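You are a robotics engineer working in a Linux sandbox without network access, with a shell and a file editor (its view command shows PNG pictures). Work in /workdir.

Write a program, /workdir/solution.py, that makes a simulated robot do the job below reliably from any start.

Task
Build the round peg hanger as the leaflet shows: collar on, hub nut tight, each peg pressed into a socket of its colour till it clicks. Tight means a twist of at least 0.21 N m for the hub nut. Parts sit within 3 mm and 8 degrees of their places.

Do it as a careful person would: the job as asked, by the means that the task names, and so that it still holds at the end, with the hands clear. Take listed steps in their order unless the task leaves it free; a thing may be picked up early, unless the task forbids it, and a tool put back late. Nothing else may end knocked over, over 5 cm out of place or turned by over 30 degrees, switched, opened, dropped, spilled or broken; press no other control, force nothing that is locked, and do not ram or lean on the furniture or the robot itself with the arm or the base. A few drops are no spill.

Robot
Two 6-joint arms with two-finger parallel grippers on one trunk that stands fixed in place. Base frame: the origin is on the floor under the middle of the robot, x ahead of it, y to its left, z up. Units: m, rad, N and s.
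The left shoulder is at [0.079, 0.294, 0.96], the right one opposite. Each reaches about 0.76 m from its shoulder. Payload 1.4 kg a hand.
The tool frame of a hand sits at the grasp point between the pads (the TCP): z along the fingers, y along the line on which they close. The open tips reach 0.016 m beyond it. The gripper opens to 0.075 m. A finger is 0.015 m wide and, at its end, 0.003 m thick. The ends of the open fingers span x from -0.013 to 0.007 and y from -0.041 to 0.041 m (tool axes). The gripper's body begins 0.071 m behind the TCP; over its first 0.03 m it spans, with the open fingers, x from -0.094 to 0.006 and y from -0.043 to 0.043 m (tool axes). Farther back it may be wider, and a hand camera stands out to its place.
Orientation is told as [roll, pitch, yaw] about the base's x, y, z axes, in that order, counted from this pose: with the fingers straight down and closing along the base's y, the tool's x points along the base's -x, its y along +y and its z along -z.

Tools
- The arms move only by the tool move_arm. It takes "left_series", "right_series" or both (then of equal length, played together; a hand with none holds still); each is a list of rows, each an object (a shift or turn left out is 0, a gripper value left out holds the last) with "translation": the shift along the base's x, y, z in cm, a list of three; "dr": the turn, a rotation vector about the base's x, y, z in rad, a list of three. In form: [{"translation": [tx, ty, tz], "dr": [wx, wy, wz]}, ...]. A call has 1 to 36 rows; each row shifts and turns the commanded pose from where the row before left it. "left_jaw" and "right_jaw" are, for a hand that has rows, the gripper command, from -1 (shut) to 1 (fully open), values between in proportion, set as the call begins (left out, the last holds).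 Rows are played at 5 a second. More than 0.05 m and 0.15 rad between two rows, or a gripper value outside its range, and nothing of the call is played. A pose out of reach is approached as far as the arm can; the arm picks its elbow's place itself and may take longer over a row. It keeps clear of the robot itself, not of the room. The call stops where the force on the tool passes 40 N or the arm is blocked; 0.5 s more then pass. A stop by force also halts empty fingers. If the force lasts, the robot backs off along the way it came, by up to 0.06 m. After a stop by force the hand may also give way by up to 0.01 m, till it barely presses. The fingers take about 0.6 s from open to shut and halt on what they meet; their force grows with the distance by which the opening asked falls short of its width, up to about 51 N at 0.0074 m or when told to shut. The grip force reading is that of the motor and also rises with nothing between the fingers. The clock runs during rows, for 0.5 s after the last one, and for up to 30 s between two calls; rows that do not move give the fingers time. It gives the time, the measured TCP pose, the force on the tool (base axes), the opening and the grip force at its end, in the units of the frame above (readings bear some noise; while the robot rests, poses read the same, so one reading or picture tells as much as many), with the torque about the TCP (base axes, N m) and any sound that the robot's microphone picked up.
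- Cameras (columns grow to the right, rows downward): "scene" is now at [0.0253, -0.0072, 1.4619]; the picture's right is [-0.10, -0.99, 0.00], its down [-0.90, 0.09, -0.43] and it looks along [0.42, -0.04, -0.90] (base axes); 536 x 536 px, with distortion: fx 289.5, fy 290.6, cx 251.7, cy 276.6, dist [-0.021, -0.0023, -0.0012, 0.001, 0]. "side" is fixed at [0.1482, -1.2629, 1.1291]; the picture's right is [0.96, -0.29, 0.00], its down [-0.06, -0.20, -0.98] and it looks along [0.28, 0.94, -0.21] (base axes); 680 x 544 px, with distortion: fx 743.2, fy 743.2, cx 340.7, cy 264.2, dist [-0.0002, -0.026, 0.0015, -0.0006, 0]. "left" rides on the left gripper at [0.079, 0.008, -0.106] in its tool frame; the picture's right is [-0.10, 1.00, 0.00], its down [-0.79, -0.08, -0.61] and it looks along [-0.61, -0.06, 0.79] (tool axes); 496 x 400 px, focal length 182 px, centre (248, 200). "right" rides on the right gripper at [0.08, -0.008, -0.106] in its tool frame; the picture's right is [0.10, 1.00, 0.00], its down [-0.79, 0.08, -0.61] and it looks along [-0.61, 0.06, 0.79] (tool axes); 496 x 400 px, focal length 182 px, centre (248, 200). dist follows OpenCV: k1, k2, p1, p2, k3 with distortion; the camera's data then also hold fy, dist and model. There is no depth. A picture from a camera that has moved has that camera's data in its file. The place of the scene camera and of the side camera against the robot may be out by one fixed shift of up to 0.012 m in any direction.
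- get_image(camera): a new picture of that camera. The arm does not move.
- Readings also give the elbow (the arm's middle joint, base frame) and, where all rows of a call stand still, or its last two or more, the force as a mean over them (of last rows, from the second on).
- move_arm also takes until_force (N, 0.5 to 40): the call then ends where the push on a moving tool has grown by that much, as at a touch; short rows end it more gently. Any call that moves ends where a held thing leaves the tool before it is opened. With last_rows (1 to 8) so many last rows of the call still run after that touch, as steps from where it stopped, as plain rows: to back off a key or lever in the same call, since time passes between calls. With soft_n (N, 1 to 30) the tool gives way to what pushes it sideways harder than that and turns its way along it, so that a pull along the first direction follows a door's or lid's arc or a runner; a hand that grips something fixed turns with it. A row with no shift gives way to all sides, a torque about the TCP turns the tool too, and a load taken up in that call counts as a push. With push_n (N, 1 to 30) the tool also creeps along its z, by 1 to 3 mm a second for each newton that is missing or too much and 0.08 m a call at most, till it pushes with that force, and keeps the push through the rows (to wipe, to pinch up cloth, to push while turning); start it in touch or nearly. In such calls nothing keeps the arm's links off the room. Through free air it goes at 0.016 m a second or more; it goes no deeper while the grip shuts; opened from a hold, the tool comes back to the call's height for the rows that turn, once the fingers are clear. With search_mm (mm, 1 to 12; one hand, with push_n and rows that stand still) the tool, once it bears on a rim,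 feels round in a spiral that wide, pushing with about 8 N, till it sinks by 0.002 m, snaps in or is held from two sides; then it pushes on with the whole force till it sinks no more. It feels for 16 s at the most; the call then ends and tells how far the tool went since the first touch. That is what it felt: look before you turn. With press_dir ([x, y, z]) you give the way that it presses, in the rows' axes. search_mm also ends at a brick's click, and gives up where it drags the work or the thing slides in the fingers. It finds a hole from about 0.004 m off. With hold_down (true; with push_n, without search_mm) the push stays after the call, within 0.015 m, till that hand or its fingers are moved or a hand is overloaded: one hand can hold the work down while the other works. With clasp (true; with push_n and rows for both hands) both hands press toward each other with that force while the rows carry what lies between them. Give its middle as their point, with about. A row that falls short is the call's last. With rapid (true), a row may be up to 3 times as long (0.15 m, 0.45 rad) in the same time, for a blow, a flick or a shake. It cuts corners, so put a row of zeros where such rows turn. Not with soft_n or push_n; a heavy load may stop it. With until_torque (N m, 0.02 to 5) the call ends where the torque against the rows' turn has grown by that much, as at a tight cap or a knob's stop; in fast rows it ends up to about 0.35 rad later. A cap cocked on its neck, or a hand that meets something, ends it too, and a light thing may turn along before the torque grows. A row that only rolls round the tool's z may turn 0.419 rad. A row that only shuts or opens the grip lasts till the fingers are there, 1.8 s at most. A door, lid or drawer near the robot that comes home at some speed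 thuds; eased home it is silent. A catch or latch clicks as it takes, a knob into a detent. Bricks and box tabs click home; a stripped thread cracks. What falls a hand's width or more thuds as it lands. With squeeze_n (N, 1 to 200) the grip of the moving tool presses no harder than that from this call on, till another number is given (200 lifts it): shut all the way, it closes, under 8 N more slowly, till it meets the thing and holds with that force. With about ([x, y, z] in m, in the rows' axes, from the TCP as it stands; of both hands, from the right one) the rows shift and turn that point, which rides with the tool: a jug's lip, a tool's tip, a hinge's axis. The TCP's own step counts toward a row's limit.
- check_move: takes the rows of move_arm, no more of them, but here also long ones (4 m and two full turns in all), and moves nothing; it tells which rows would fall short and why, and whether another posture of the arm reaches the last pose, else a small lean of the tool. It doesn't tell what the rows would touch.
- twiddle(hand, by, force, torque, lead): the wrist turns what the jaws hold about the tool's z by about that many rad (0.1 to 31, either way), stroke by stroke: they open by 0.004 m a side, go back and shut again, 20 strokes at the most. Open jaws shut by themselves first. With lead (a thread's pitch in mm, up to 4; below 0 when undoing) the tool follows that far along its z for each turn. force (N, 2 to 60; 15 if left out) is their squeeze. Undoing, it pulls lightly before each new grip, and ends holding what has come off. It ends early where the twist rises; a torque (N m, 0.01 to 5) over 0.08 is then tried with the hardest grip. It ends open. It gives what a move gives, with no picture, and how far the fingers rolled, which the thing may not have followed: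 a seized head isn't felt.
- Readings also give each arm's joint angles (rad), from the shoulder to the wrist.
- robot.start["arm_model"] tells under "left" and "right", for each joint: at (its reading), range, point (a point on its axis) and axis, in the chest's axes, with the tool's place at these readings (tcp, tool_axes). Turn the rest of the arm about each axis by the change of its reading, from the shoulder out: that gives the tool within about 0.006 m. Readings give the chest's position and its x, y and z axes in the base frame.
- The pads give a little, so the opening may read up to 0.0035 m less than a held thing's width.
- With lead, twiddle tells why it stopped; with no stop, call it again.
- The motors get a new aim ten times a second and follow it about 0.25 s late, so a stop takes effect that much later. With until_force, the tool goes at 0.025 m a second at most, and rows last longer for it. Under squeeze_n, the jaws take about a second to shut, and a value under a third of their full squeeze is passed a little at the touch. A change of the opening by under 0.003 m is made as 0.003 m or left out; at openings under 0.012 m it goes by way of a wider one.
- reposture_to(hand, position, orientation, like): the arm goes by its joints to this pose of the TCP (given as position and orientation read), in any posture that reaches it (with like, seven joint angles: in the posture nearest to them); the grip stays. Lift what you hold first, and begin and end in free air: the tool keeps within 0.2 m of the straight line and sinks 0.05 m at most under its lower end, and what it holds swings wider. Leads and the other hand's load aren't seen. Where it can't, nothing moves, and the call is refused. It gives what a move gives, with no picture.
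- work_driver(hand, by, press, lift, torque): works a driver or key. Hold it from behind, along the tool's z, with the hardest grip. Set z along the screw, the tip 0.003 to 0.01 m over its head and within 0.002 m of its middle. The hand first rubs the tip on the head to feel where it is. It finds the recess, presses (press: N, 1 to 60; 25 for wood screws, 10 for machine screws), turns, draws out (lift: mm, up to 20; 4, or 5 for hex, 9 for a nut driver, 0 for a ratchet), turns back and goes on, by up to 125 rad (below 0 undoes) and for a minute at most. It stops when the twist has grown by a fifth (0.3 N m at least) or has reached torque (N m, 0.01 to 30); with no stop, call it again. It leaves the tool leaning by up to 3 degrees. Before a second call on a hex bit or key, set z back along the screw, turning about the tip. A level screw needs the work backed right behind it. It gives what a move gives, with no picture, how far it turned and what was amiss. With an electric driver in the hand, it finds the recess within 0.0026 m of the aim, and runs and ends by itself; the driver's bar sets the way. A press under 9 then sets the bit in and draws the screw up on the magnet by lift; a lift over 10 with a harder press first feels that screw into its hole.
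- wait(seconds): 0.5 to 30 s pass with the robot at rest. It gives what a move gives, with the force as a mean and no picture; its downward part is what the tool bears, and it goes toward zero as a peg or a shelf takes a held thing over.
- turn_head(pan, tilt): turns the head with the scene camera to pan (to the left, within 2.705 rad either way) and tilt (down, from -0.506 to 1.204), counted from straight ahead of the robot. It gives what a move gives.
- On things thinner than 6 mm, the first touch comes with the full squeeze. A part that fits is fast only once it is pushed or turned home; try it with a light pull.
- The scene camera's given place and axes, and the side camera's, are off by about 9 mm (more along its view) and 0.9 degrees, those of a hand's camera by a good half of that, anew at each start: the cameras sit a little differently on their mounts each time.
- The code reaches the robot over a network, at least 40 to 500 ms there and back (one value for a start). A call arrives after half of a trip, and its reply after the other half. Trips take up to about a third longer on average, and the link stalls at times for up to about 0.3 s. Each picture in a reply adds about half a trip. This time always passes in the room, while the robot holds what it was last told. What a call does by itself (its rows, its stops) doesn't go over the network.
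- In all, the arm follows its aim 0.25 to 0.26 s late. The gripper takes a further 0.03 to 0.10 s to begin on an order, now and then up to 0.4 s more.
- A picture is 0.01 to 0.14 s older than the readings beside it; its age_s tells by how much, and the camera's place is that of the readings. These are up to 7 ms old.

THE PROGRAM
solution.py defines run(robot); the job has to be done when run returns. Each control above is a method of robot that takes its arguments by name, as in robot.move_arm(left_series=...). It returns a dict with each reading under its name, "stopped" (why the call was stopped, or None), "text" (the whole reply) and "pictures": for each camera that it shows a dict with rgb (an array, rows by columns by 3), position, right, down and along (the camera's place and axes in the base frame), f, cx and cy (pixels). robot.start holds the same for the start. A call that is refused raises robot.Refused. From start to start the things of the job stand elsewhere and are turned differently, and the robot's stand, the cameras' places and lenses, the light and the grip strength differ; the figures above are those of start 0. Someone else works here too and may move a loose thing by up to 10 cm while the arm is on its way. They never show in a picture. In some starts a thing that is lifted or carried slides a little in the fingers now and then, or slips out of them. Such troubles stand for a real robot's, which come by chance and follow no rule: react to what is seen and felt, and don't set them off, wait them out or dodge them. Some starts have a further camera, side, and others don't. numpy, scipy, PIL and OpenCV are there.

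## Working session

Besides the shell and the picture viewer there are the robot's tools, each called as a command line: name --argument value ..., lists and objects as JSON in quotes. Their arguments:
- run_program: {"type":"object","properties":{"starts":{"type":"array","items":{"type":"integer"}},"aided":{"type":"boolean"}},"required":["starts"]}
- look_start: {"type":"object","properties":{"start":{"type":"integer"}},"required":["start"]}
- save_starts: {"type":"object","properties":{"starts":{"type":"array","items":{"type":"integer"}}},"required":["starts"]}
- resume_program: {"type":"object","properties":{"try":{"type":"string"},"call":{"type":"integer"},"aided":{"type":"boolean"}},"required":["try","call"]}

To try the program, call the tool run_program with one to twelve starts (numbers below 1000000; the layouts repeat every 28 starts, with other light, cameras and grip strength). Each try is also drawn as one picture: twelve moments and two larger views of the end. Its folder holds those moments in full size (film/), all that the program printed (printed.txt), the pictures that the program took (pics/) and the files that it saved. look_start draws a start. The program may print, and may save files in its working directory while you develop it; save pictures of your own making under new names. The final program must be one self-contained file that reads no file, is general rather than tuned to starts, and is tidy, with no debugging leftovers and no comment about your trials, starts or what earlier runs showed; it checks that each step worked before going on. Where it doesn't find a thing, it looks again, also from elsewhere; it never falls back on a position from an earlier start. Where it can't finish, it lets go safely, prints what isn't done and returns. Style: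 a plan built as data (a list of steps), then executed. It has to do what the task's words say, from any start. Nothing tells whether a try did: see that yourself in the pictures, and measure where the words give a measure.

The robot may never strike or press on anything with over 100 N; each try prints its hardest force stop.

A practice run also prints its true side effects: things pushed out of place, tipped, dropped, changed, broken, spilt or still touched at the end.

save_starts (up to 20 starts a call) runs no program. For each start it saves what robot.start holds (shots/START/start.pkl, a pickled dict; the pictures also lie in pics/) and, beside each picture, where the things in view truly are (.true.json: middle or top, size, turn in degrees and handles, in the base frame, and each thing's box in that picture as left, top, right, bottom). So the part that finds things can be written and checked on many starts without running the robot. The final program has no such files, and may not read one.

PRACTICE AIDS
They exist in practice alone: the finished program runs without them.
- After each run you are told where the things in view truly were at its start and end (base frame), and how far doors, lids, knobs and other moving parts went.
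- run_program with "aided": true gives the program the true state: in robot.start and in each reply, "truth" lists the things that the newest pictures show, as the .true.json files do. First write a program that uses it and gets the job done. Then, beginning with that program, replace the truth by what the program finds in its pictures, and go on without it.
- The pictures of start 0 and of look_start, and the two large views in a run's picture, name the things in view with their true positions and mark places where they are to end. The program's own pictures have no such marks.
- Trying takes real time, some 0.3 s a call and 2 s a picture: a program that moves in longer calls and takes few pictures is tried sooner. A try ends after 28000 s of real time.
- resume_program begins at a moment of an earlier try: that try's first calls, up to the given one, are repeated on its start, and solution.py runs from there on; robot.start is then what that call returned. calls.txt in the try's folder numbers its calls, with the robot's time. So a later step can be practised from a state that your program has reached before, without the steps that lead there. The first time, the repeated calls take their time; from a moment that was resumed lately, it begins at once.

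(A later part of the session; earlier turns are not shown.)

```bash
cd /workdir && ls && wc -l src/*.py && cat src/8_job.py
```

```text
__pycache__
build.sh
dev
mont.py
n.sh
off.sh
pics
runs
shots
solution.py
src
src_021
src_022
src_025
src_027
src_028
st.py
start0
v
   159 src/1_geometry.py
   175 src/2_shapes.py
   288 src/3_vision.py
   290 src/4_work.py
   203 src/5_arm.py
   103 src/6_plan.py
   182 src/7_job.py
   423 src/8_job.py
    35 src/9_run.py
    77 src/debug.py
  1935 total
# ---------------------------------------------------------------- the job

Place = namedtuple('Place', 'on pose sunk seat')
Way = namedtuple('Way', 'cost arm part spin hold place')
NO_WAY, cost_of = Way(np.inf, None, None, None, None, None), attrgetter('cost')
PRESSES, LIGHT_PRESS = (14.0, 20.0, 26.0, 31.0), 3.0
# Heights over the mouth of a hole: to line up at, at which its edge has caught a part, and at which the part has gone in.
HOVER, CAUGHT, ENTERED = 0.004, -0.0005, -0.003
# A part that touches down this high over the mouth has slid down between the fingers.
EARLY = 0.005
# How far off a hole still catches a part, and the height over its seat that counts as home.
FUNNEL, HOME = 0.0018, 0.0024
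DESCENT = 0.017
PRESS_RAMP = np.array([0.35, 0.55, 0.7, 0.85, 1, 1, 1, 1, 0.5, 0])
FREE_SPOTS = grid([-0.1, 0, 0.1], [-0.17, 0.17], [0])
# The twist that the wrist reads while the nut runs free, and how much more is asked of it.
IDLE_TWIST, TIGHT_TWIST, SLIP_TWIST = 0.10, 0.38, 0.28
# The nut is turned by its upper part, so that the fingertips stay off the collar.
TURNING_GRIP_Z = 0.013
# The loose wheel creeps under the strokes. They guide it back to the mat's middle, a little toward the distance that suits the arms.
EASY_X = 0.42


class Job(Station):
    def __init__(self, robot):
        super().__init__(robot)
        self.least_press, self.entered = 0, None

    # -------- choosing

    def seats(self, kind):
        taken = [part.seat for part in self.work.parts]
        return [Place('wheel', pose, True, i) for i, (name, pose) in enumerate(SEATS) if name == kind and i not in taken]

    def ways(self, parts, places):
        """For each part (rows) and each place (columns), the easiest way to bring it there."""
        shape, ways = parts[0].shape, {}
        for arm in self.arms:
            held = self.held(arm)
            holds, awkward = (inv(held.pose)[None], 0) if held else holds_of(shape)
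            taking = [(np.zeros((1, 1)), np.eye(4)[None, None]) if part is held else
                      Room(self.work, part).best_spins(arm, shape, [self.work.where(part)], part.spins(), holds, watched=not part.sunk)
                      for part in parts if part is held or not isinstance(part.on, Arm)]
            usable = np.flatnonzero(np.min([cost[0] for cost, _ in taking] + [np.full(len(holds), np.inf)], axis=0) < np.inf)
            if not len(usable):
                continue
            room = Room(self.work, parts[0] if len(parts) == 1 else None)
            force = PRESSES[-2] if isinstance(shape, Peg) and places[0].on == 'wheel' else 0
            putting, turns = room.best_spins(arm, shape, [self.work.frame(p.on) @ p.pose for p in places], shape.spins, holds[usable], force)
            for (i, part), (j, place) in itertools.product(enumerate(parts), enumerate(places)):
                cost, spins = taking[i]
                total = (cost[0] + awkward)[usable] + putting[j] + 0.3 * (arm is not self.active)
                k = total.argmin()
                way = Way(total[k], arm, part, spins[0, usable[k]], holds[usable[k]], place._replace(pose=place.pose @ turns[j, k]))
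                ways[i, j] = min(way, ways.get((i, j), way), key=cost_of)
        return [[ways.get((i, j), NO_WAY) for j in range(len(places))] for i in range(len(parts))]

    def stops(self, part):
        """Free places on the bench for a part."""
        room, shape = Room(self.work, part), part.shape
        spots = sorted(FREE_SPOTS, key=lambda spot: -room.gaps(apply(self.work.bench, disc(0.03, 0.01, 0.03, *spot[:2])))[0].min())
        places = [Place('bench', up(gap) @ at_rest(shape, R, spot), False, None) for spot in spots[:3] for R in shape.laid_in
                  for gap in (0, 0.003, 0.007)[:3 if isinstance(part.on, Arm) else 1]]
        if isinstance(shape, Peg) and not part.askew():
            standing = [other.pose[:3, 3] for other in self.work.parts if other.on == 'bench']
            places += [Place('bench', hole, True, None) for hole in RACK_HOLES if all(norm(hole[:3, 3] - p) > 0.02 for p in standing)]
        return places

    def detour(self, part, seats):
        """The easiest way to a place where a part can be taken anew, so that it then gets to a seat."""
        was, doubts, best = (part.on, part.pose, part.sunk), part.doubts, NO_WAY
        for way in sorted(self.ways([part], self.stops(part))[0], key=cost_of):
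            if way.cost < best.cost:
                part.put(*way.place)
                part.doubts = 0
                onward = min(other.cost for other in self.ways([part], seats)[0])
                best = min(best, way._replace(cost=way.cost + onward + 2), key=cost_of)
        part.put(*was)
        part.doubts = doubts
        return best

    def choose(self, kind):
        """The next part of a kind and its way. One that is under way or loose comes first, and far seats before near ones."""
        parts, seats = [part for part in self.work.parts if part.kind == kind and not part.done], self.seats(kind)
        parts = [part for part in parts if part.seat is not None or not part.sunk][:1] or parts
        if parts[0].seat is not None:
            seats = [Place('wheel', SEATS[parts[0].seat][1], True, parts[0].seat)]
        ways = self.ways(parts, seats)
        pairs = zip(*linear_sum_assignment([[min(way.cost, 99) for way in row] for row in ways]))
        i, j = max(pairs, key=lambda pair: seats[pair[1]].pose[0, 3] + 0.03 * (ways[pair[0]][pair[1]].arm is self.active))
        way = ways[i][j]
        if (way.cost > 7 or parts[i].askew()) and parts[i].seat is None:
            detour = self.detour(parts[i], seats if len(parts) == 1 else [seats[j]])
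            way = detour if detour.cost < way.cost + 99 * parts[i].askew() else way
        if way.cost == np.inf:
            raise Trouble('no hand can bring the %s part to its seat' % kind)
        note('way', kind, way.arm.hand, 'cost %.1f' % way.cost, way.part.pose[:3, 3] * 1000, 'to', way.place.on, way.place.seat, 'tilt %.0f' % np.degrees(lean(way.hold @ DOWN)), 'hold', way.hold[:3, 3] * 1000)  # DEV
        return way

    # -------- handling

    def keep_track(self, arm, part):
        """Looks from a hand, follows a loose part if it has shifted a little, and tells whether it is still there."""
        self.sights = [self.look(arm)]
        fit, pose = Guess(1, part.pose) if part.sunk or self.sights[0].hides(part) else self.sights[0].follow(part)
        note('again fit %.2f' % fit, (pose - part.pose)[:3, 3] * 1000) if not part.sunk else 0  # DEV
        if fit > POOR_FIT:
            part.pose = pose
        return fit > POOR_FIT

    def take(self, arm, part, hold):
        """Comes down on a part, shuts the fingers on it and notes how they hold it."""
        def goal(gap):
            T = self.work.where(part) @ hold
            toward = np.array([0, 0, 1]) - T[2, 1] * T[:3, 1]
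            return shift(gap * toward / norm(toward)) @ T
        self.aimed_at = goal(0)
        self.fly(arm, self.raised(arm, goal(0.025)), part.shape.opening)
        for gap in (0.025, 0.002):
            if not self.keep_track(arm, part):
                part.put(None)
                raise Trouble('the %s part is no longer where it was' % part.kind)
            arm.travel([goal(gap)], step=DESCENT)
        arm.settle(goal(0), np.zeros(3))
        with suppress(Trouble):
            arm.grip()
        if not (arm.in_step and part.shape.widths[0] < arm.width < part.shape.widths[1]):
            note('grip', 'width %.1f' % (arm.width * 1000))  # DEV
            part.put(None)
            raise Trouble('the fingers missed the %s part' % part.kind)
        self.keep_track(arm, part)
        out = untwist(inv(arm.tool()) @ goal(0))
        note('grip', 'width %.1f' % (arm.width * 1000), out * 1000)  # DEV
        held = twist(out * [1, 0, 1, 0, 1, 0]) @ inv(hold)
        if part.sunk:
            held[:3, 3] = (inv(arm.tool()) @ self.work.where(part))[:3, 3]
        part.put(arm, held)
        part.pushed = False

    def goal(self, part, place, gap):
        """The tool's pose that puts a held part this high over its place."""
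        return up(gap) @ self.work.frame(place.on) @ place.pose @ inv(part.pose)

    def at_mouth(self, part, place, offset):
        """The tool's pose that puts the tip of a held part this far off the mouth of its place."""
        return shift(offset) @ self.goal(part, place, part.shape.entry(place.pose))

    def off_mouth(self, arm, part, place):
        """How far a picture puts the tip of a held part off the mouth of its place."""
        self.sights = [self.look(arm)]
        offset = -arm.miss(self.at_mouth(part, place, np.zeros(3)), part.tip())
        note('off', offset * 1000, 'lean', self.work.where(part)[:2, 2] * 57.3)  # DEV
        return offset

    def touch_down(self, arm, part, place):
        """Lines a held part up and lowers it on to the mouth. The shoulder alone does that, since it goes truest."""
        arm.travel([self.at_mouth(part, place, HOVER * arm.slant(part.tip())[0])], step=0.005)
        for tries in range(6):
            offset, (shifts, turns) = self.off_mouth(arm, part, place), arm.slant(part.tip())
            if (norm(offset - offset[2] * shifts) < 0.0008 + 0.0002 * tries and offset[2] < 2 * HOVER) or tries == 5:
                break
            arm.nudge(self.at_mouth(part, place, shifts * np.clip(offset[2], HOVER - 0.001, HOVER + 0.0015)), part.tip())
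        aims = arm.led(arm.q - np.outer(np.linspace(0, max(offset[2], 0) + 0.0025, 5)[1:], turns))
        bearing = arm.give(arm.q, arm.light_force(0.0045, part.tip()), part.tip())
        arm.play(np.vstack([aims, aims[-1] + bearing / 2, aims[-1] + bearing]))
        return self.off_mouth(arm, part, place)

    def wiggle(self, arm, part, place, radius, depth):
        """Rubs the tip of a held part lightly round the mouth, in a spiral out and back."""
        k = np.arange(19)
        offsets = apply(rz(1.15 * k), [radius, 0, 0]) * ramp(np.minimum(k + 1, 17 - k), 0, 6)[:, None] + [0, 0, depth - 0.001]
        note('wiggle')  # DEV
        arm.press(self.at_mouth(part, place, offsets), arm.light_force(np.where(k < 18, 0.003, 0.0055), part.tip()), part.tip())
        return self.off_mouth(arm, part, place)

    def push(self, arm, part, place, high):
        """Pushes a part home from this high over its place, harder each time till a peg clicks. Tells whether it got there."""
        entry, clicks = part.shape.entry(place.pose), part.shape.clicks and place.on == 'wheel'
        gaps = np.arange(high - 0.003, 0.001, -0.004)
        self.entered = place if high < entry + ENTERED else None
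        for force in PRESSES[self.least_press:] if clicks else (LIGHT_PRESS,):
            try:
                arm.press(self.goal(part, place, np.r_[gaps, 0 * PRESS_RAMP]), np.r_[0 * gaps, force * PRESS_RAMP], part.tip())
            except Trouble:
                if 'snap' not in arm.heard:
                    raise
            note('press', force, arm.heard, arm.reply[arm.hand + '_wrist_force'])  # DEV
            if 'snap' in arm.heard:
                self.least_press = max(PRESSES.index(force) - 1, 0) if clicks else 0
                return True
            *across, depth = self.off_mouth(arm, part, place)
            high, gaps = entry + depth, gaps[:0]
            self.entered = place if -2 * HOME < high < entry + 1.5 * CAUGHT and norm(across) < 0.009 else None
            note('pressed', np.r_[across, high] * 1000)  # DEV
            if not self.entered:
                return False
        return norm(across) < 0.005 and (abs(high) < HOME if clicks else depth < ENTERED)

    def feel_in(self, arm, part, place, tries):
        """Sets the tip of a held part on the mouth of its place, rubs it in if need be, and pushes. Tells whether it went in."""
        for _ in range(3):
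            *across, depth = self.touch_down(arm, part, place)
            if depth > EARLY:
                part.pose = inv(arm.tool()) @ up(-depth) @ self.work.where(part)
                return False
            if norm(across) < FUNNEL or depth < CAUGHT:
                break
        if part.shape.clicks and place.on == 'wheel':
            if depth > CAUGHT and (tries or norm(across) > FUNNEL):
                *across, depth = self.wiggle(arm, part, place, 0.005 + 0.0005 * tries, depth)
        else:
            for radius in (0.005, 0.0065):
                if depth > ENTERED:
                    *across, depth = self.wiggle(arm, part, place, radius + 0.001 * tries, depth)
            if depth > ENTERED:
                return False
        return norm(across) < 0.007 and self.push(arm, part, place, part.shape.entry(place.pose) + depth)

    def hold_over(self, arm, part, place):
        """Brings a held part a little over its place, and looks. One that had gone in must come free without lifting the wheel."""
        arm.travel([self.at_mouth(part, place, [0, 0, 0.012])], step=0.005 if self.entered else DESCENT)
        sight = self.look(arm)
        note('lifted', '%.2f' % (sight.support(1) / (self.sights[0].support(1) + 1e-9))) if self.entered else 0  # DEV
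        if self.entered and (sight.support(1) < 0.75 * self.sights[0].support(1)
                             or arm.miss(self.at_mouth(part, place, np.zeros(3)), part.tip())[2] > 0):
            raise Trouble('the %s part sticks half way' % part.kind)
        self.entered = None
        return sight

    def set_in(self, arm, part, place):
        """Gets a held part into a place. If it misses, it tries again as though the part had turned a little between the fingers."""
        sight = self.hold_over(arm, part, place)
        for tries, turned in enumerate((0, 0, 0.05, -0.05, 0.1, -0.1)[:3 * part.shape.patience]):
            same, slid = sight.in_hand(part)
            part.pose = slid.pose if slid.fit > max(same.fit + 0.18, FAIR_FIT) else same.pose
            if lean(inv(same.pose) @ part.pose) > 0.2:
                raise Trouble('the %s part has turned between the fingers' % part.kind)
            part.pose = ry(turned) @ part.pose
            if self.feel_in(arm, part, place, tries):
                part.pushed = True
                return
            sight = self.hold_over(arm, part, place)
            part.pose = ry(-turned) @ part.pose
        part.doubts += 1
        raise Trouble('the %s part does not go in' % part.kind)

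    def bring(self, arm, part, place):
        """Lifts a held part, carries it to a place and sets it in or down."""
        self.aimed_at = self.goal(part, place, 0)
        arm.travel([up(0.02) @ arm.tool()], step=0.01)
        self.fly(arm, self.raised(arm, self.aimed_at))
        self.look(arm)
        if place.sunk:
            return self.set_in(arm, part, place)
        arm.travel([self.goal(part, place, 0.015)], step=DESCENT)
        self.look(arm)
        arm.travel([self.goal(part, place, -0.001)], step=0.004)

    def release(self, arm, part, place):
        """Lets a part go at a place and lifts the hand clear of it."""
        part.put(*place if place.sunk else [None])
        part.done, part.doubts = place.seat is not None and 'snap' in arm.heard, 0
        part.trail = [place] * place.sunk
        self.entered, self.sights = None, []
        arm.let_go(part.shape.opening)
        arm.travel([up(0.03) @ arm.tool()], step=0.02)

    def check(self, part):
        """Looks whether a part is in its hole, how high it stands there, and so whether it is home."""
        spot = (inv(self.work.bench) @ self.work.where(part))[:3, 3]
        self.sights = [self.look_toward(spot, 0.1, self.arms, self.sights)]
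        home = part.pose if part.seat is None else SEATS[part.seat][1]
        fit, pose = self.sights[0].in_hole(part, np.arange(min(home[2, 3], SNUG_Z), home[2, 3] + part.shape.entry(home) + 0.001, 0.002))
        note('seat', part.kind, part.seat, 'high %.1f' % ((pose - home)[2, 3] * 1000), 'fit %.2f' % fit)  # DEV
        # An empty socket of a strong colour looks a little like its peg.
        if fit < (FAIR_FIT if part.kind in COLOURS[1:] else POOR_FIT):
            part.put(None)
        elif part.seat is not None:
            part.pose[2, 3] = pose[2, 3]
            part.done = part.pushed and pose[2, 3] < home[2, 3] + HOME * (2.5 if part.shape.clicks else 1)

    def locate(self, part):
        """Makes sure where a part is. A lost one is first sought in the holes that it was carried from and to."""
        if part.seat is not None and not part.done:
            self.check(part)
        while part.on is None and part.trail:
            part.put(*part.trail.pop())
            self.check(part)
        if part.on is None:
            self.find(part)

    # -------- the steps of the plan

    def mount(self, kind, count):
        """Brings parts of a kind to their seats till so many are home."""
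        parts = [part for part in self.work.parts if part.kind == kind]
        for _ in range(5):
            for part in parts:
                self.locate(part)
            if sum(part.done for part in parts) >= count:
                return
            _, arm, part, spin, hold, place = self.choose(kind)
            begun, high = part.seat is not None, part.pose[2, 3] - place.pose[2, 3]
            part.trail = [end for end in (Place(part.on, part.pose, part.sunk, part.seat), place) if end.sunk]
            if part.on is not arm:
                part.pose = part.pose @ spin
                place = place._replace(pose=up(-high) @ part.pose) if begun else place
                self.take(arm, part, hold)
            if not begun:
                self.bring(arm, part, place)
            elif self.push(arm, part, place, high):
                part.pushed = True
            else:
                self.set_in(arm, part, place)
            self.release(arm, part, place)
            if part.done:  # DEV
                fit, pose = self.look(arm).in_hole(part, SOCKET_Z + np.arange(0, 0.011, 0.002))  # DEV
                note('seat', part.kind, part.seat, 'high %.1f' % ((pose[2, 3] - SOCKET_Z) * 1000), 'fit %.2f' % fit)  # DEV
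        raise Trouble('the %s part does not get to its seat' % kind)

    def longest_stroke(self, nut):
        """The arm and hold that turn the nut farthest in one go, with the first and last heading of that stroke."""
        room, hub, choices = Room(self.work, nut), self.work.where(nut)[:3, 3], []
        for arm, tilt in itertools.product(self.arms, np.radians(np.arange(0, 46, 5))):
            out = hub - arm_base(arm.hand)
            headings = np.arctan2(out[1], out[0]) + spread(1.7, 0.1)
            hold = hold_at(TURNING_GRIP_Z, 0, tilt, nut.shape.pads[0])
            fine = room.cost(arm, shift(hub) @ rz(headings) @ hold, nut.shape.opening, PRESSES[0], rise=0) < 1.5
            runs = [list(run) for ok, run in itertools.groupby(range(len(fine)), fine.__getitem__) if ok]
            choices += [(len(run) - 30 * abs(tilt - nut.shape.easy_tilt) + (arm is self.active), arm, hold, headings[run[-1]], headings[run[0]])
                        for run in runs if len(run) > 6]
        if not choices:
            raise Trouble('no hand can turn the nut')
        return max(choices, key=lambda choice: choice[0])[1:]

    def tighten(self):
        """Screws the nut down stroke by stroke. The hand bears down, which keeps the wheel from turning along."""
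        nut = next(part for part in self.work.parts if part.kind == 'nut')
        arm, hold, first, last = self.longest_stroke(nut)
        note('strokes', arm.hand, first, last, np.degrees(lean(hold @ DOWN)))  # DEV
        axis, home = inv(hold)[:3, 3], self.work.bench[:3, 3] + [np.clip(0.2 * (EASY_X - self.work.bench[0, 3]), -0.01, 0.01), 0, 0]

        def at(headings, sink=0.0):
            return shift(self.work.where(nut)[:3, 3]) @ up(-sink * THREAD_PITCH / (2 * np.pi)) @ rz(headings) @ hold

        def sweep(start, end):
            return np.linspace(start, end, int(abs(end - start) / 0.13) + 2)[1:]
        self.aimed_at = at(first)
        self.fly(arm, self.raised(arm, at(first)), nut.shape.opening)
        for gap in (0.025, 0.002):
            self.look(arm)
            arm.travel([up(gap) @ at(first)], step=DESCENT)
        heading = first
        for _ in range(60):
            sight = self.look(arm, nut)
            if sight.support(2) > 0.3:
                nut.pose = sight.poses[2]
            free = (nut.pose[2, 3] - SNUG_Z - 0.0004) / THREAD_PITCH * 2 * np.pi
            back = np.clip(home - self.work.where(nut)[:3, 3], -0.002, 0.002) * [1, 1, 0] * (free > 0.3)
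            closing = at(heading)[:3, 1]
            pull = closing * (closing @ back)
            arm.settle(shift(pull) @ at(heading), axis)
            arm.grip()
            note('stroke', 'z %.2f' % (nut.pose[2, 3] * 1000), 'width %.1f' % (arm.width * 1000))  # DEV
            if not nut.shape.widths[0] < arm.width < nut.shape.widths[1]:
                raise Trouble('the fingers missed the nut')
            start, twists = heading, [0.0]
            if free > 0.3:
                headings = sweep(start, max(start - free, last))
                arm.press(shift(pull + np.outer((start - headings) / (first - last), back)) @ at(headings, start - headings), 5.0, axis)
                heading = headings[-1]
                note('free', heading, arm.twist_felt())  # DEV
            for heading in sweep(heading, last) if free <= 0.3 else ():
                arm.press([at(heading, start - heading)], 8 + 12 * np.clip(twists[-1], 0, 0.5), axis)
                twists.append(arm.twist_felt() - IDLE_TWIST)
                note('turn %.2f twist %.2f' % (heading, twists[-1]))  # DEV
                if min(twists[-2:]) > TIGHT_TWIST or min(twists[-4:]) > SLIP_TWIST:
                    self.glance(arm)  # DEV
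                    arm.let_go(nut.shape.opening)
                    self.look(arm, nut)  # DEV
                    arm.travel([up(0.03) @ arm.tool()], step=0.02)
                    self.look_from_above()
                    return
            arm.let_go(nut.shape.opening)
            arm.glide(arm.motors(at(sweep(heading, first), start - heading))[0])
            nut.pose = up((heading - start) * THREAD_PITCH / (2 * np.pi)) @ nut.pose
            heading = first
        raise Trouble('the nut does not get tight')

    def recover(self):
        """Gets the working hand clear after a trouble, and notes what it has lost."""
        arm = self.active
        if arm is None:
            return
        if self.aimed_at is not None:
            arm.failed_at.append(self.aimed_at)
        part = self.held(arm)
        if part and self.entered and arm.width > part.shape.widths[0]:
            arm.travel([self.at_mouth(part, self.entered, [0, 0, 2 * ENTERED])], step=0.004)
            self.release(arm, part, self.entered)
        elif part:
            arm.grip()
            if arm.width < part.shape.widths[0]:
                part.put(None)
                self.sights = []
        if not self.held(arm):
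            arm.let_go(max(arm.opening, Ring.opening))
        self.entered = None
        self.rise(arm)

    def give_up(self):
        """Lays down what a hand still holds, and gets the hands clear."""
        self.recover()
        for arm in self.arms:
            part = self.held(arm)
            if part:
                way = min(self.ways([part], self.stops(part))[0], key=cost_of)
                if way.cost < np.inf:
                    self.bring(arm, part, way.place)
                    self.release(arm, part, way.place)
        self.park()
```

```bash
cd /workdir && cat src/4_work.py && cat src/9_run.py
```

```text
# ---------------------------------------------------------------- what is where

FREE, FLAT = [0.03] * 3 + [0.1] * 3, np.array([1, 1, 1e-3, 1e-3, 1e-3, 1])
WIDE_REACHES, CLOSE_REACHES = (8, 6, 4, 2.5, 2, 2), (4, 3, 2, 2)
SEARCH = grid(spread(0.19, 0.004), spread(0.52, 0.004), [0.005]).reshape(len(spread(0.19, 0.004)), -1, 3)
POOR_FIT, FAIR_FIT = 0.33, 0.45
Guess = namedtuple('Guess', 'fit pose')
fit_of = attrgetter('fit')


def at_rest(shape, turned, spot):
    """The pose of a part that is let down with its middle over a spot of the bench."""
    T = shift([*spot[:2], 0]) @ turned @ shift(-shape.middle)
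    P = apply(T, np.vstack([points for _, points in shape.solids(np.zeros(3), False)]))
    return up((floor_at(P) - P[:, 2]).max()) @ T


class Part:
    """A part, what it is on (the bench, the wheel, an arm, or None while that isn't known) and its pose there.

    It is sunk while it is in a hole or on the stud, has a seat once that is its own, and is done once it is home there.
    It was pushed if the hand felt it go home. Its doubts count the reasons to think that the hand holds it askew.
    Its trail lists the holes in which it may stand if it gets lost.
    """

    def __init__(self, kind, on=None, pose=None):
        self.kind, self.shape, self.pushed, self.done, self.doubts = kind, SHAPES[kind], False, False, 0
        self.trail = []
        self.put(on, pose, sunk=on is not None)

    def put(self, on, pose=None, sunk=False, seat=None):
        self.on, self.pose, self.sunk, self.seat = on, copy.copy(pose), sunk, seat

    def askew(self):
        """Whether it has to be laid down and taken anew before it is fitted."""
        return self.doubts >= self.shape.patience

    def spins(self):
        """The turns in which it may be taken. A ring that is to be laid down anyway may be taken aslant: the fingers square it."""
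        if not (isinstance(self.shape, Ring) and self.askew()):
            return self.shape.spins
        return np.vstack([self.shape.spins @ up(self.shape.grip_z) @ rx(a) @ up(-self.shape.grip_z) for a in spread(0.3, 0.15)])

    def tip(self):
        """The end that goes in first, in the frame of what it is on."""
        return apply(self.pose, self.shape.tip)

    def play(self):
        """How far its pose may be out."""
        if isinstance(self.shape, Ring):
            return [1e-6, 1e-6, 0.002, 1e-6, 1e-6, 1e-6] if self.sunk else [0.003] * 3 + [0.05, 0.05, 1e-6]
        return [0.001, 0.001, 0.002, 0.03, 0.03, 0.1] if self.sunk else [0.002] * 3 + [0.04] * 3


class Sight:
    """A picture and the poses fitted to it: the bench in the camera's frame, the wheel on the bench, and some parts."""

    def __init__(self, work, view, bench, parts=(), arm=None):
        self.work, self.view, self.parts, self.arm = work, view, list(parts), arm
        self.poses = [bench, work.wheel] + [part.pose for part in parts]
        self.found = self.sought = np.zeros(len(self.poses))

    def scene(self, poses):
        wheel = poses[0] @ poses[1]
        holders = {'bench': (poses[0], [0]), 'wheel': (wheel, [0, 1])}
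        if self.arm:
            holders[self.arm] = (self.arm.mount, [])
        frames = [poses[0], wheel] + [holders[part.on][0] @ pose for part, pose in zip(self.parts, poses[2:])]
        standing, held = [((solids, wheel, [0, 1]), solids[0][1][-1, 2]) for solids in STUD], []
        for part in self.work.parts:
            if part.on in holders:
                T, blocks = holders[part.on]
                if part in self.parts:
                    block = 2 + self.parts.index(part)
                    T, blocks = frames[block], blocks + [block]
                else:
                    T, blocks = T @ part.pose, [] if part.kind == 'white' or part.on == 'wheel' else blocks
                thing = (part.shape.solids(inv(T)[:3, 3], part.sunk), T, blocks)
                (held if part.on is self.arm else standing).append((thing, part.pose[2, 3] + part.shape.top))
        eye, to_bench = inv(poses[0])[:3, 3], inv(poses[0])
        standing.sort(key=lambda entry: 0.05 * entry[1] - norm((to_bench @ entry[0][1])[:2, 3] - eye[:2]))
        things = [(BENCH, poses[0], [0]), (WHEEL, wheel, [0, 1])] + [thing for thing, _ in standing + held]
        if self.arm:
            things += [(finger_solids(self.arm.width), self.arm.mount, []), (body_solids(self.arm.width), self.arm.mount, [])]
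        return things + [(PLATE, inv(self.view.told), [])], frames

    def tool(self):
        """Where the picture puts the tool, in the base frame."""
        return self.work.bench @ inv(self.poses[0]) @ self.arm.mount

    def paint(self):
        return Painting(self.view, self.scene(self.poses)[0])

    def balance(self):
        self.view.balance(self.paint().materials() == CODE['mat'])

    def fit(self, reaches, wheel=0.002):
        sigmas = [FREE, FLAT * [wheel, wheel, wheel, 1e-3, 1e-3, 10 * wheel]] + [part.play() for part in self.parts]
        self.poses, self.found, self.sought = fit_poses(self.view, self.scene, self.poses, sigmas, reaches)

    def support(self, *blocks):
        """The share of their edges that the picture bears out."""
        return self.found[list(blocks)].sum() / (self.sought[list(blocks)].sum() + 3)

    def sound(self, both, each):
        """Whether the picture bears out the bench and the wheel, as far as it shows them."""
        return bool(self.support(0, 1) > both) and all(self.support(b) > each or self.sought[b] < 80 for b in (0, 1))

    def match(self, block, frame, stages):
        return match_colours(self.view, self.scene(self.poses)[0], block, self.poses[0] @ up(0.005), frame, stages)

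    def seek_camera(self):
        """Turns the camera till the model's colours lie on the picture's."""
        step = 3 / self.view.f
        stages = [grid([0], [0], [0], spread(0.15, step), spread(0.15, step), spread(0.1, 0.05)),
                  grid([0], [0], [0], spread(step, step / 2), spread(step, step / 2), spread(0.024, 0.012))]
        self.poses[0] = self.match(0, np.eye(4), stages) @ self.poses[0]

    def seek_wheel(self, distance):
        """Shifts and turns the wheel till its colours lie on the picture's."""
        stages = [planar(distance, 0.006, [0]), planar(0.004, 0.002, spread(np.pi / 2, 0.03))]
        self.poses[1] = self.poses[1] @ self.match(1, self.poses[0] @ self.poses[1], stages)

    def alone(self, shape, T, sunk=False):
        """The picture around one part at T (camera frame), and the things to paint there."""
        return (self.view.window(apply(T, shape.middle), shape.surround + 0.035),
                [(shape.solids(inv(T)[:3, 3], sunk), T, [0]), (finger_solids(self.arm.width), self.arm.mount, [])])

    def slid(self, shape, frame, pose, shifts, sunk=False):
        """A part's pose in a frame (camera frame) after the one of the shifts that fits the picture best."""
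        fits = match_shape(*self.alone(shape, frame @ pose, sunk), frame, shifts)
        return Guess(fits.max(), shift(shifts[fits.argmax()]) @ pose)

    def hides(self, part):
        """Whether the robot's plate is, or nearly is, between the camera and a part."""
        middle = apply(self.view.told @ self.poses[0] @ part.pose, part.shape.middle)
        return plate_gap(np.linspace(self.view.told[:3, 3], middle, 60)).min() < 0.006

    def follow(self, part):
        """The pose of a loose part that may have shifted a little on the bench."""
        near = self.slid(part.shape, self.poses[0], part.pose, lattice(0.008, 0.008, 0, 0.001))
        return self.slid(part.shape, self.poses[0], near.pose, lattice(0.001, 0.001, 0, 0.00025))

    def in_hand(self, part):
        """The pose of a held part if it sits as it was taken, but for a shift toward one finger, and if it has slid between them.

        The picture tells little along its line of sight, so a long slide has to fit the better.
        """
        def best(pose, angles, *shifts):
            return max((self.slid(part.shape, self.arm.mount, ry(a) @ pose, lattice(*shifts)) for a in angles), key=fit_of)
        near = best(part.pose, spread(0.075, 0.025), 0, 0.003, 0, 0.00025)
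        aside = shift((near.pose - part.pose)[:3, 3] * [0, isinstance(part.shape, Peg) and near.fit > POOR_FIT + 0.05, 0]) @ part.pose
        fit, slid = best(best(aside, spread(0.9, 0.05), 0.012, 0, 0.012, 0.001).pose, spread(0.045, 0.015), 0.003, 0.0005, 0.003, 0.0005)
        note('in hand %.2f %.2f' % (near.fit, fit), untwist(slid @ inv(part.pose))[[0, 2, 4]] * 1000, 'aside %.1f' % ((aside - part.pose)[1, 3] * 1000))  # DEV
        return Guess(near.fit, aside), Guess(fit - 12 * norm((slid @ inv(aside))[:3, 3]), slid)

    def in_hole(self, part, heights):
        """The pose of a part in a rack or on the wheel at the one of the heights that fits best."""
        frame = self.poses[0] @ self.poses[1] if part.on == 'wheel' else self.poses[0]
        shifts = lattice(0.0004, 0.0004, 0.001, 0.0004)
        return max((self.slid(part.shape, frame, up(z - part.pose[2, 3]) @ part.pose, shifts, True) for z in heights), key=fit_of)

    def bare_tops(self):
        """The pixels where the model has the bare mat, the bare table, and nothing at all."""
        painting = Painting(self.view, self.scene(self.poses)[0][:-1])
        return painting.materials() == CODE['mat'], painting.solid[::2, ::2] == 1, painting.solid[::2, ::2] == 0

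    def contrast(self, shape):
        """For each place of the search grid, how much more it has a part's colour than all around it."""
        red, yellow, bright = np.moveaxis(self.view.look, -1, 0)
        toward = {'black': -bright, 'white': bright, 'orange': np.maximum(red, 0), 'red': np.maximum(red, 0),
                  'yellow': np.maximum(yellow, 0), 'blue': np.maximum(-yellow, 0)}[shape.material].astype(np.float32)
        mat, table, _ = tops = self.bare_tops()
        for top, sampled in ((mat, mat), (~mat, table)):
            toward[top] -= np.median(toward[sampled]) if sampled.any() else 0
        if shape.material in ('black', 'white'):
            toward = np.minimum(toward, toward * ramp(np.hypot(red, yellow), 0.09, 0.05))
        bare = cv2.erode(sum(tops).astype(np.float32), np.ones((3, 3)))
        P = apply(self.poses[0], SEARCH.reshape(-1, 3))
        across = np.cross(P, [0, 1, 0])
        axes = np.stack([across, np.cross(P, across)], 1)
        axes /= norm(axes, axis=2, keepdims=True)

        def around(radius, count):
            points = P[:, None] + radius * apply(rz(circle(count)), [1, 0, 0])[:, :2] @ axes
            uv = np.where(points[..., 2:] > NEAR, self.view.pixels(points), -9)
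            return sample(toward, uv), sample(bare, uv) > 0.5
        (inner, bare_inner), (outer, bare_outer) = around(shape.core, 8), around(shape.surround, 12)
        inside = (inner * bare_inner).sum(1) / np.maximum(bare_inner.sum(1), 1)
        outside = np.sort(np.where(bare_outer, outer, -9), 1)[:, -3:].mean(1)
        score = np.where((bare_inner.sum(1) > 2) & (bare_outer.sum(1) > 4), inside - outside, 0) * np.sqrt(bare_inner.mean(1))
        return cv2.GaussianBlur(score.reshape(SEARCH.shape[:2]), (0, 0), 0.7)

    def roundness(self):
        """For each place of the search grid, how well the picture shows the collar's top there: a rim around a dark, grey bore."""
        bare = cv2.erode(sum(self.bare_tops()).astype(np.float32), np.ones((3, 3)))
        P = apply(self.poses[0], cv2.resize(SEARCH, None, fx=4, fy=4) * [1, 1, 0] + [0, 0, RING_HEIGHT])
        uv = np.where(P[..., 2:] > NEAR, self.view.pixels(P), -9)
        bright = cv2.GaussianBlur(np.sqrt(self.view.rgb.mean(2)), (0, 0), 0.5)
        slope, way = (cv2.Sobel(image, -1, 1, 0) + 1j * cv2.Sobel(image, -1, 0, 1) for image in (bright, sample(bright, uv)))
        power = np.abs(slope) ** 2
        edge = sample(bare * power / (power + 6 * np.median(power) + 1e-6), uv)
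        offsets = np.add.outer(1j * spread(18, 1), spread(18, 1))

        def along_circle(weight, radius, order):
            band = np.exp(-0.5 * ((np.abs(offsets) - radius) / 0.6) ** 2)
            return np.maximum(0, sum(cv2.filter2D(weight * wave(order * np.angle(way)), -1, band * wave(order * np.angle(offsets)))
                                     for wave in (np.cos, np.sin))) / band.sum()
        grey = sample(ramp(norm(self.view.look[..., :2], axis=2), 0.12, 0.07), uv)
        score = np.sqrt(along_circle(edge, 15, 2) * along_circle(edge * grey, 4.3, 1))
        return cv2.dilate(score, np.ones((4, 4)))[2::4, 2::4]


def make_out(sights, shape, spot):
    """The pose near a spot of the bench at which a loose part fits the pictures best, and how well (0 to 1)."""
    eyes = np.array([inv(sight.poses[0])[:3, 3] for sight in sights])
    first, last = eyes[[0, -1]] - spot
    one_sided = first @ last > 0.8 * norm(first) * norm(last)

    def crossed(turned):
        apart = [sight.slid(shape, sight.poses[0], at_rest(shape, turned, spot), lattice(0.02, 0.02, 0, 0.0012)) for sight in sights]
        middles = np.array([apply(guess.pose, shape.middle) for guess in apart])
        rays = (middles - eyes) / norm(middles - eyes, axis=1, keepdims=True)
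        across = np.eye(3) - rays[:, :, None] * rays[:, None] + np.diag([0, 0, 1 if one_sided else 0.01])
        middle = np.linalg.solve(across.sum(0), np.einsum('kij,kj->i', across, middles))
        return Guess(np.mean([guess.fit for guess in apart]), shift(middle) @ turned @ shift(-shape.middle))

    def slid(T, reach, step, rests):
        shifts = lattice(reach, reach, 0 if rests else reach, step)
        fits = np.mean([match_shape(*sight.alone(shape, sight.poses[0] @ T), sight.poses[0], shifts) for sight in sights], 0)
        return Guess(fits.max(), shift(shifts[fits.argmax()]) @ T)

    def refined(guess):
        T, flat = guess.pose, abs(guess.pose[2, 2]) > 0.9999
        if flat or one_sided:
            T = slid(at_rest(shape, shift(-T[:3, 3]) @ T, apply(T, shape.middle)), 0.006, 0.001, True).pose
        for angle in () if flat else (0.15, 0.1, 0.05, 0.025):
            turns = shift(shape.middle) @ twist(angle * np.vstack([np.eye(6)[3:], -np.eye(6)[3:], np.zeros(6)])) @ shift(-shape.middle)
            T = max((slid(T @ R, 0.002, 0.0007, one_sided) for R in turns), key=fit_of).pose
        fit, T = slid(T, 0.001, 0.00025, flat or one_sided)
        tint = max(match_tint(*sight.alone(shape, sight.poses[0] @ T), shape.material) for sight in sights)
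        return Guess((fit + shape.favour(T)) * tint, T)
    guesses = sorted(map(crossed, shape.found_in), key=lambda guess: guess.fit + shape.favour(guess.pose))
    return max(map(refined, guesses[-6:]), key=fit_of)


def likely_spots(sights, kind):
    """Places on the bench where a part of this kind may lie, the likeliest first."""
    score = np.zeros(SEARCH.shape[:2])
    for sight in sights:
        score += sight.contrast(SHAPES[kind])
        if kind == 'collar':
            score += 0.5 * np.maximum(sight.roundness() - 0.35, 0)
    peaks = (score == cv2.dilate(score, np.ones((15, 15)))) & (score > 0.015)
    likely_spots.scores = np.sort(score[peaks])[::-1]  # DEV
    return SEARCH[peaks][np.argsort(-score[peaks])]


class Work:
    """The bench (mat and racks) in the base frame, the wheel on it, and the parts."""

    def __init__(self):
        self.bench, self.wheel = shift([0.45, 0, 0.75]), np.eye(4)
        self.parts = [Part('collar'), Part('nut')]

    def frame(self, on):
        return self.bench if on == 'bench' else self.bench @ self.wheel if on == 'wheel' else on.tool()

    def where(self, part):
        return self.frame(part.on) @ part.pose

    def find_bench(self, view):
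        """Finds the wheel and the mat in a picture of the head's camera."""
        sight = Sight(self, view, inv(view.told) @ self.bench)
        sight.poses[0] = sight.poses[0] @ sight.match(1, sight.poses[0], [planar(0.3, 0.008, [0]), planar(0.008, 0.002, [0])])
        sight.poses[0] = sight.poses[0] @ sight.match(0, sight.poses[0], [planar(0, 1, spread(0.8, 0.02))])
        sight.balance()
        sight.seek_wheel(0.012)
        sight.fit((5, 4, 3, 2, 2, 2), wheel=0.01)
        sight.balance()
        return sight

    def read_racks(self, sight):
        """Lists the pegs in the racks by their colours; there is one for each socket."""
        eye = inv(sight.poses[0])[:3, 3]
        order = np.argsort(-norm(RACK_HOLES[:, :2, 3] - eye[:2], axis=1))
        painting = Painting(sight.view, [(SHAPES['red'].body[3:], sight.poses[0] @ RACK_HOLES[i], [i]) for i in order])
        looks = [sight.view.look[painting.moved_by(i)] for i in range(len(RACK_HOLES))]
        shares = [[0 if colour == 'white' else likeness(look, colour).sum() / (len(look) + 5) for colour, _ in SOCKETS] for look in looks]
        self.parts += [Part(SOCKETS[j][0], 'bench', RACK_HOLES[i]) for i, j in zip(*linear_sum_assignment(shares, maximize=True))]
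PLAN = ([('finding the work', Job.survey, ()),
         ('collar on', Job.mount, ('collar', 1)),
         ('hub nut on', Job.mount, ('nut', 1)),
         ('hub nut tight', Job.tighten, ())]
        + [('%s peg %d' % (colour, count), Job.mount, (colour, count))
           for colour in COLOURS for count in range(1, 1 + sum(name == colour for name, _ in SOCKETS))]
        + [('hands clear', Job.park, ())])
ATTEMPTS = 6


def attempt(job, name, step, arguments):
    """Does a step, with a fresh start after each trouble. Tells whether it got done."""
    note('==', name)  # DEV
    for tries in range(ATTEMPTS):
        try:
            if tries:
                job.recover()
            step(job, *arguments)
            return True
        except (Trouble, job.robot.Refused) as trouble:
            note('TROUBLE', trouble)  # DEV
            continue  # DEV
            print('%s: %s' % (name, trouble))
    return False


def run(robot):
    job = Job(robot)
    job = Exp(robot) if "Exp" in globals() else job  # DEV
    for number, entry in enumerate(PLAN):
        if not attempt(job, *entry):
            attempt(job, 'letting go', Job.give_up, ())
            print('Not done: ' + ', '.join(name for name, _, _ in PLAN[number:]))
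            return
    print('The hanger is built.')
```

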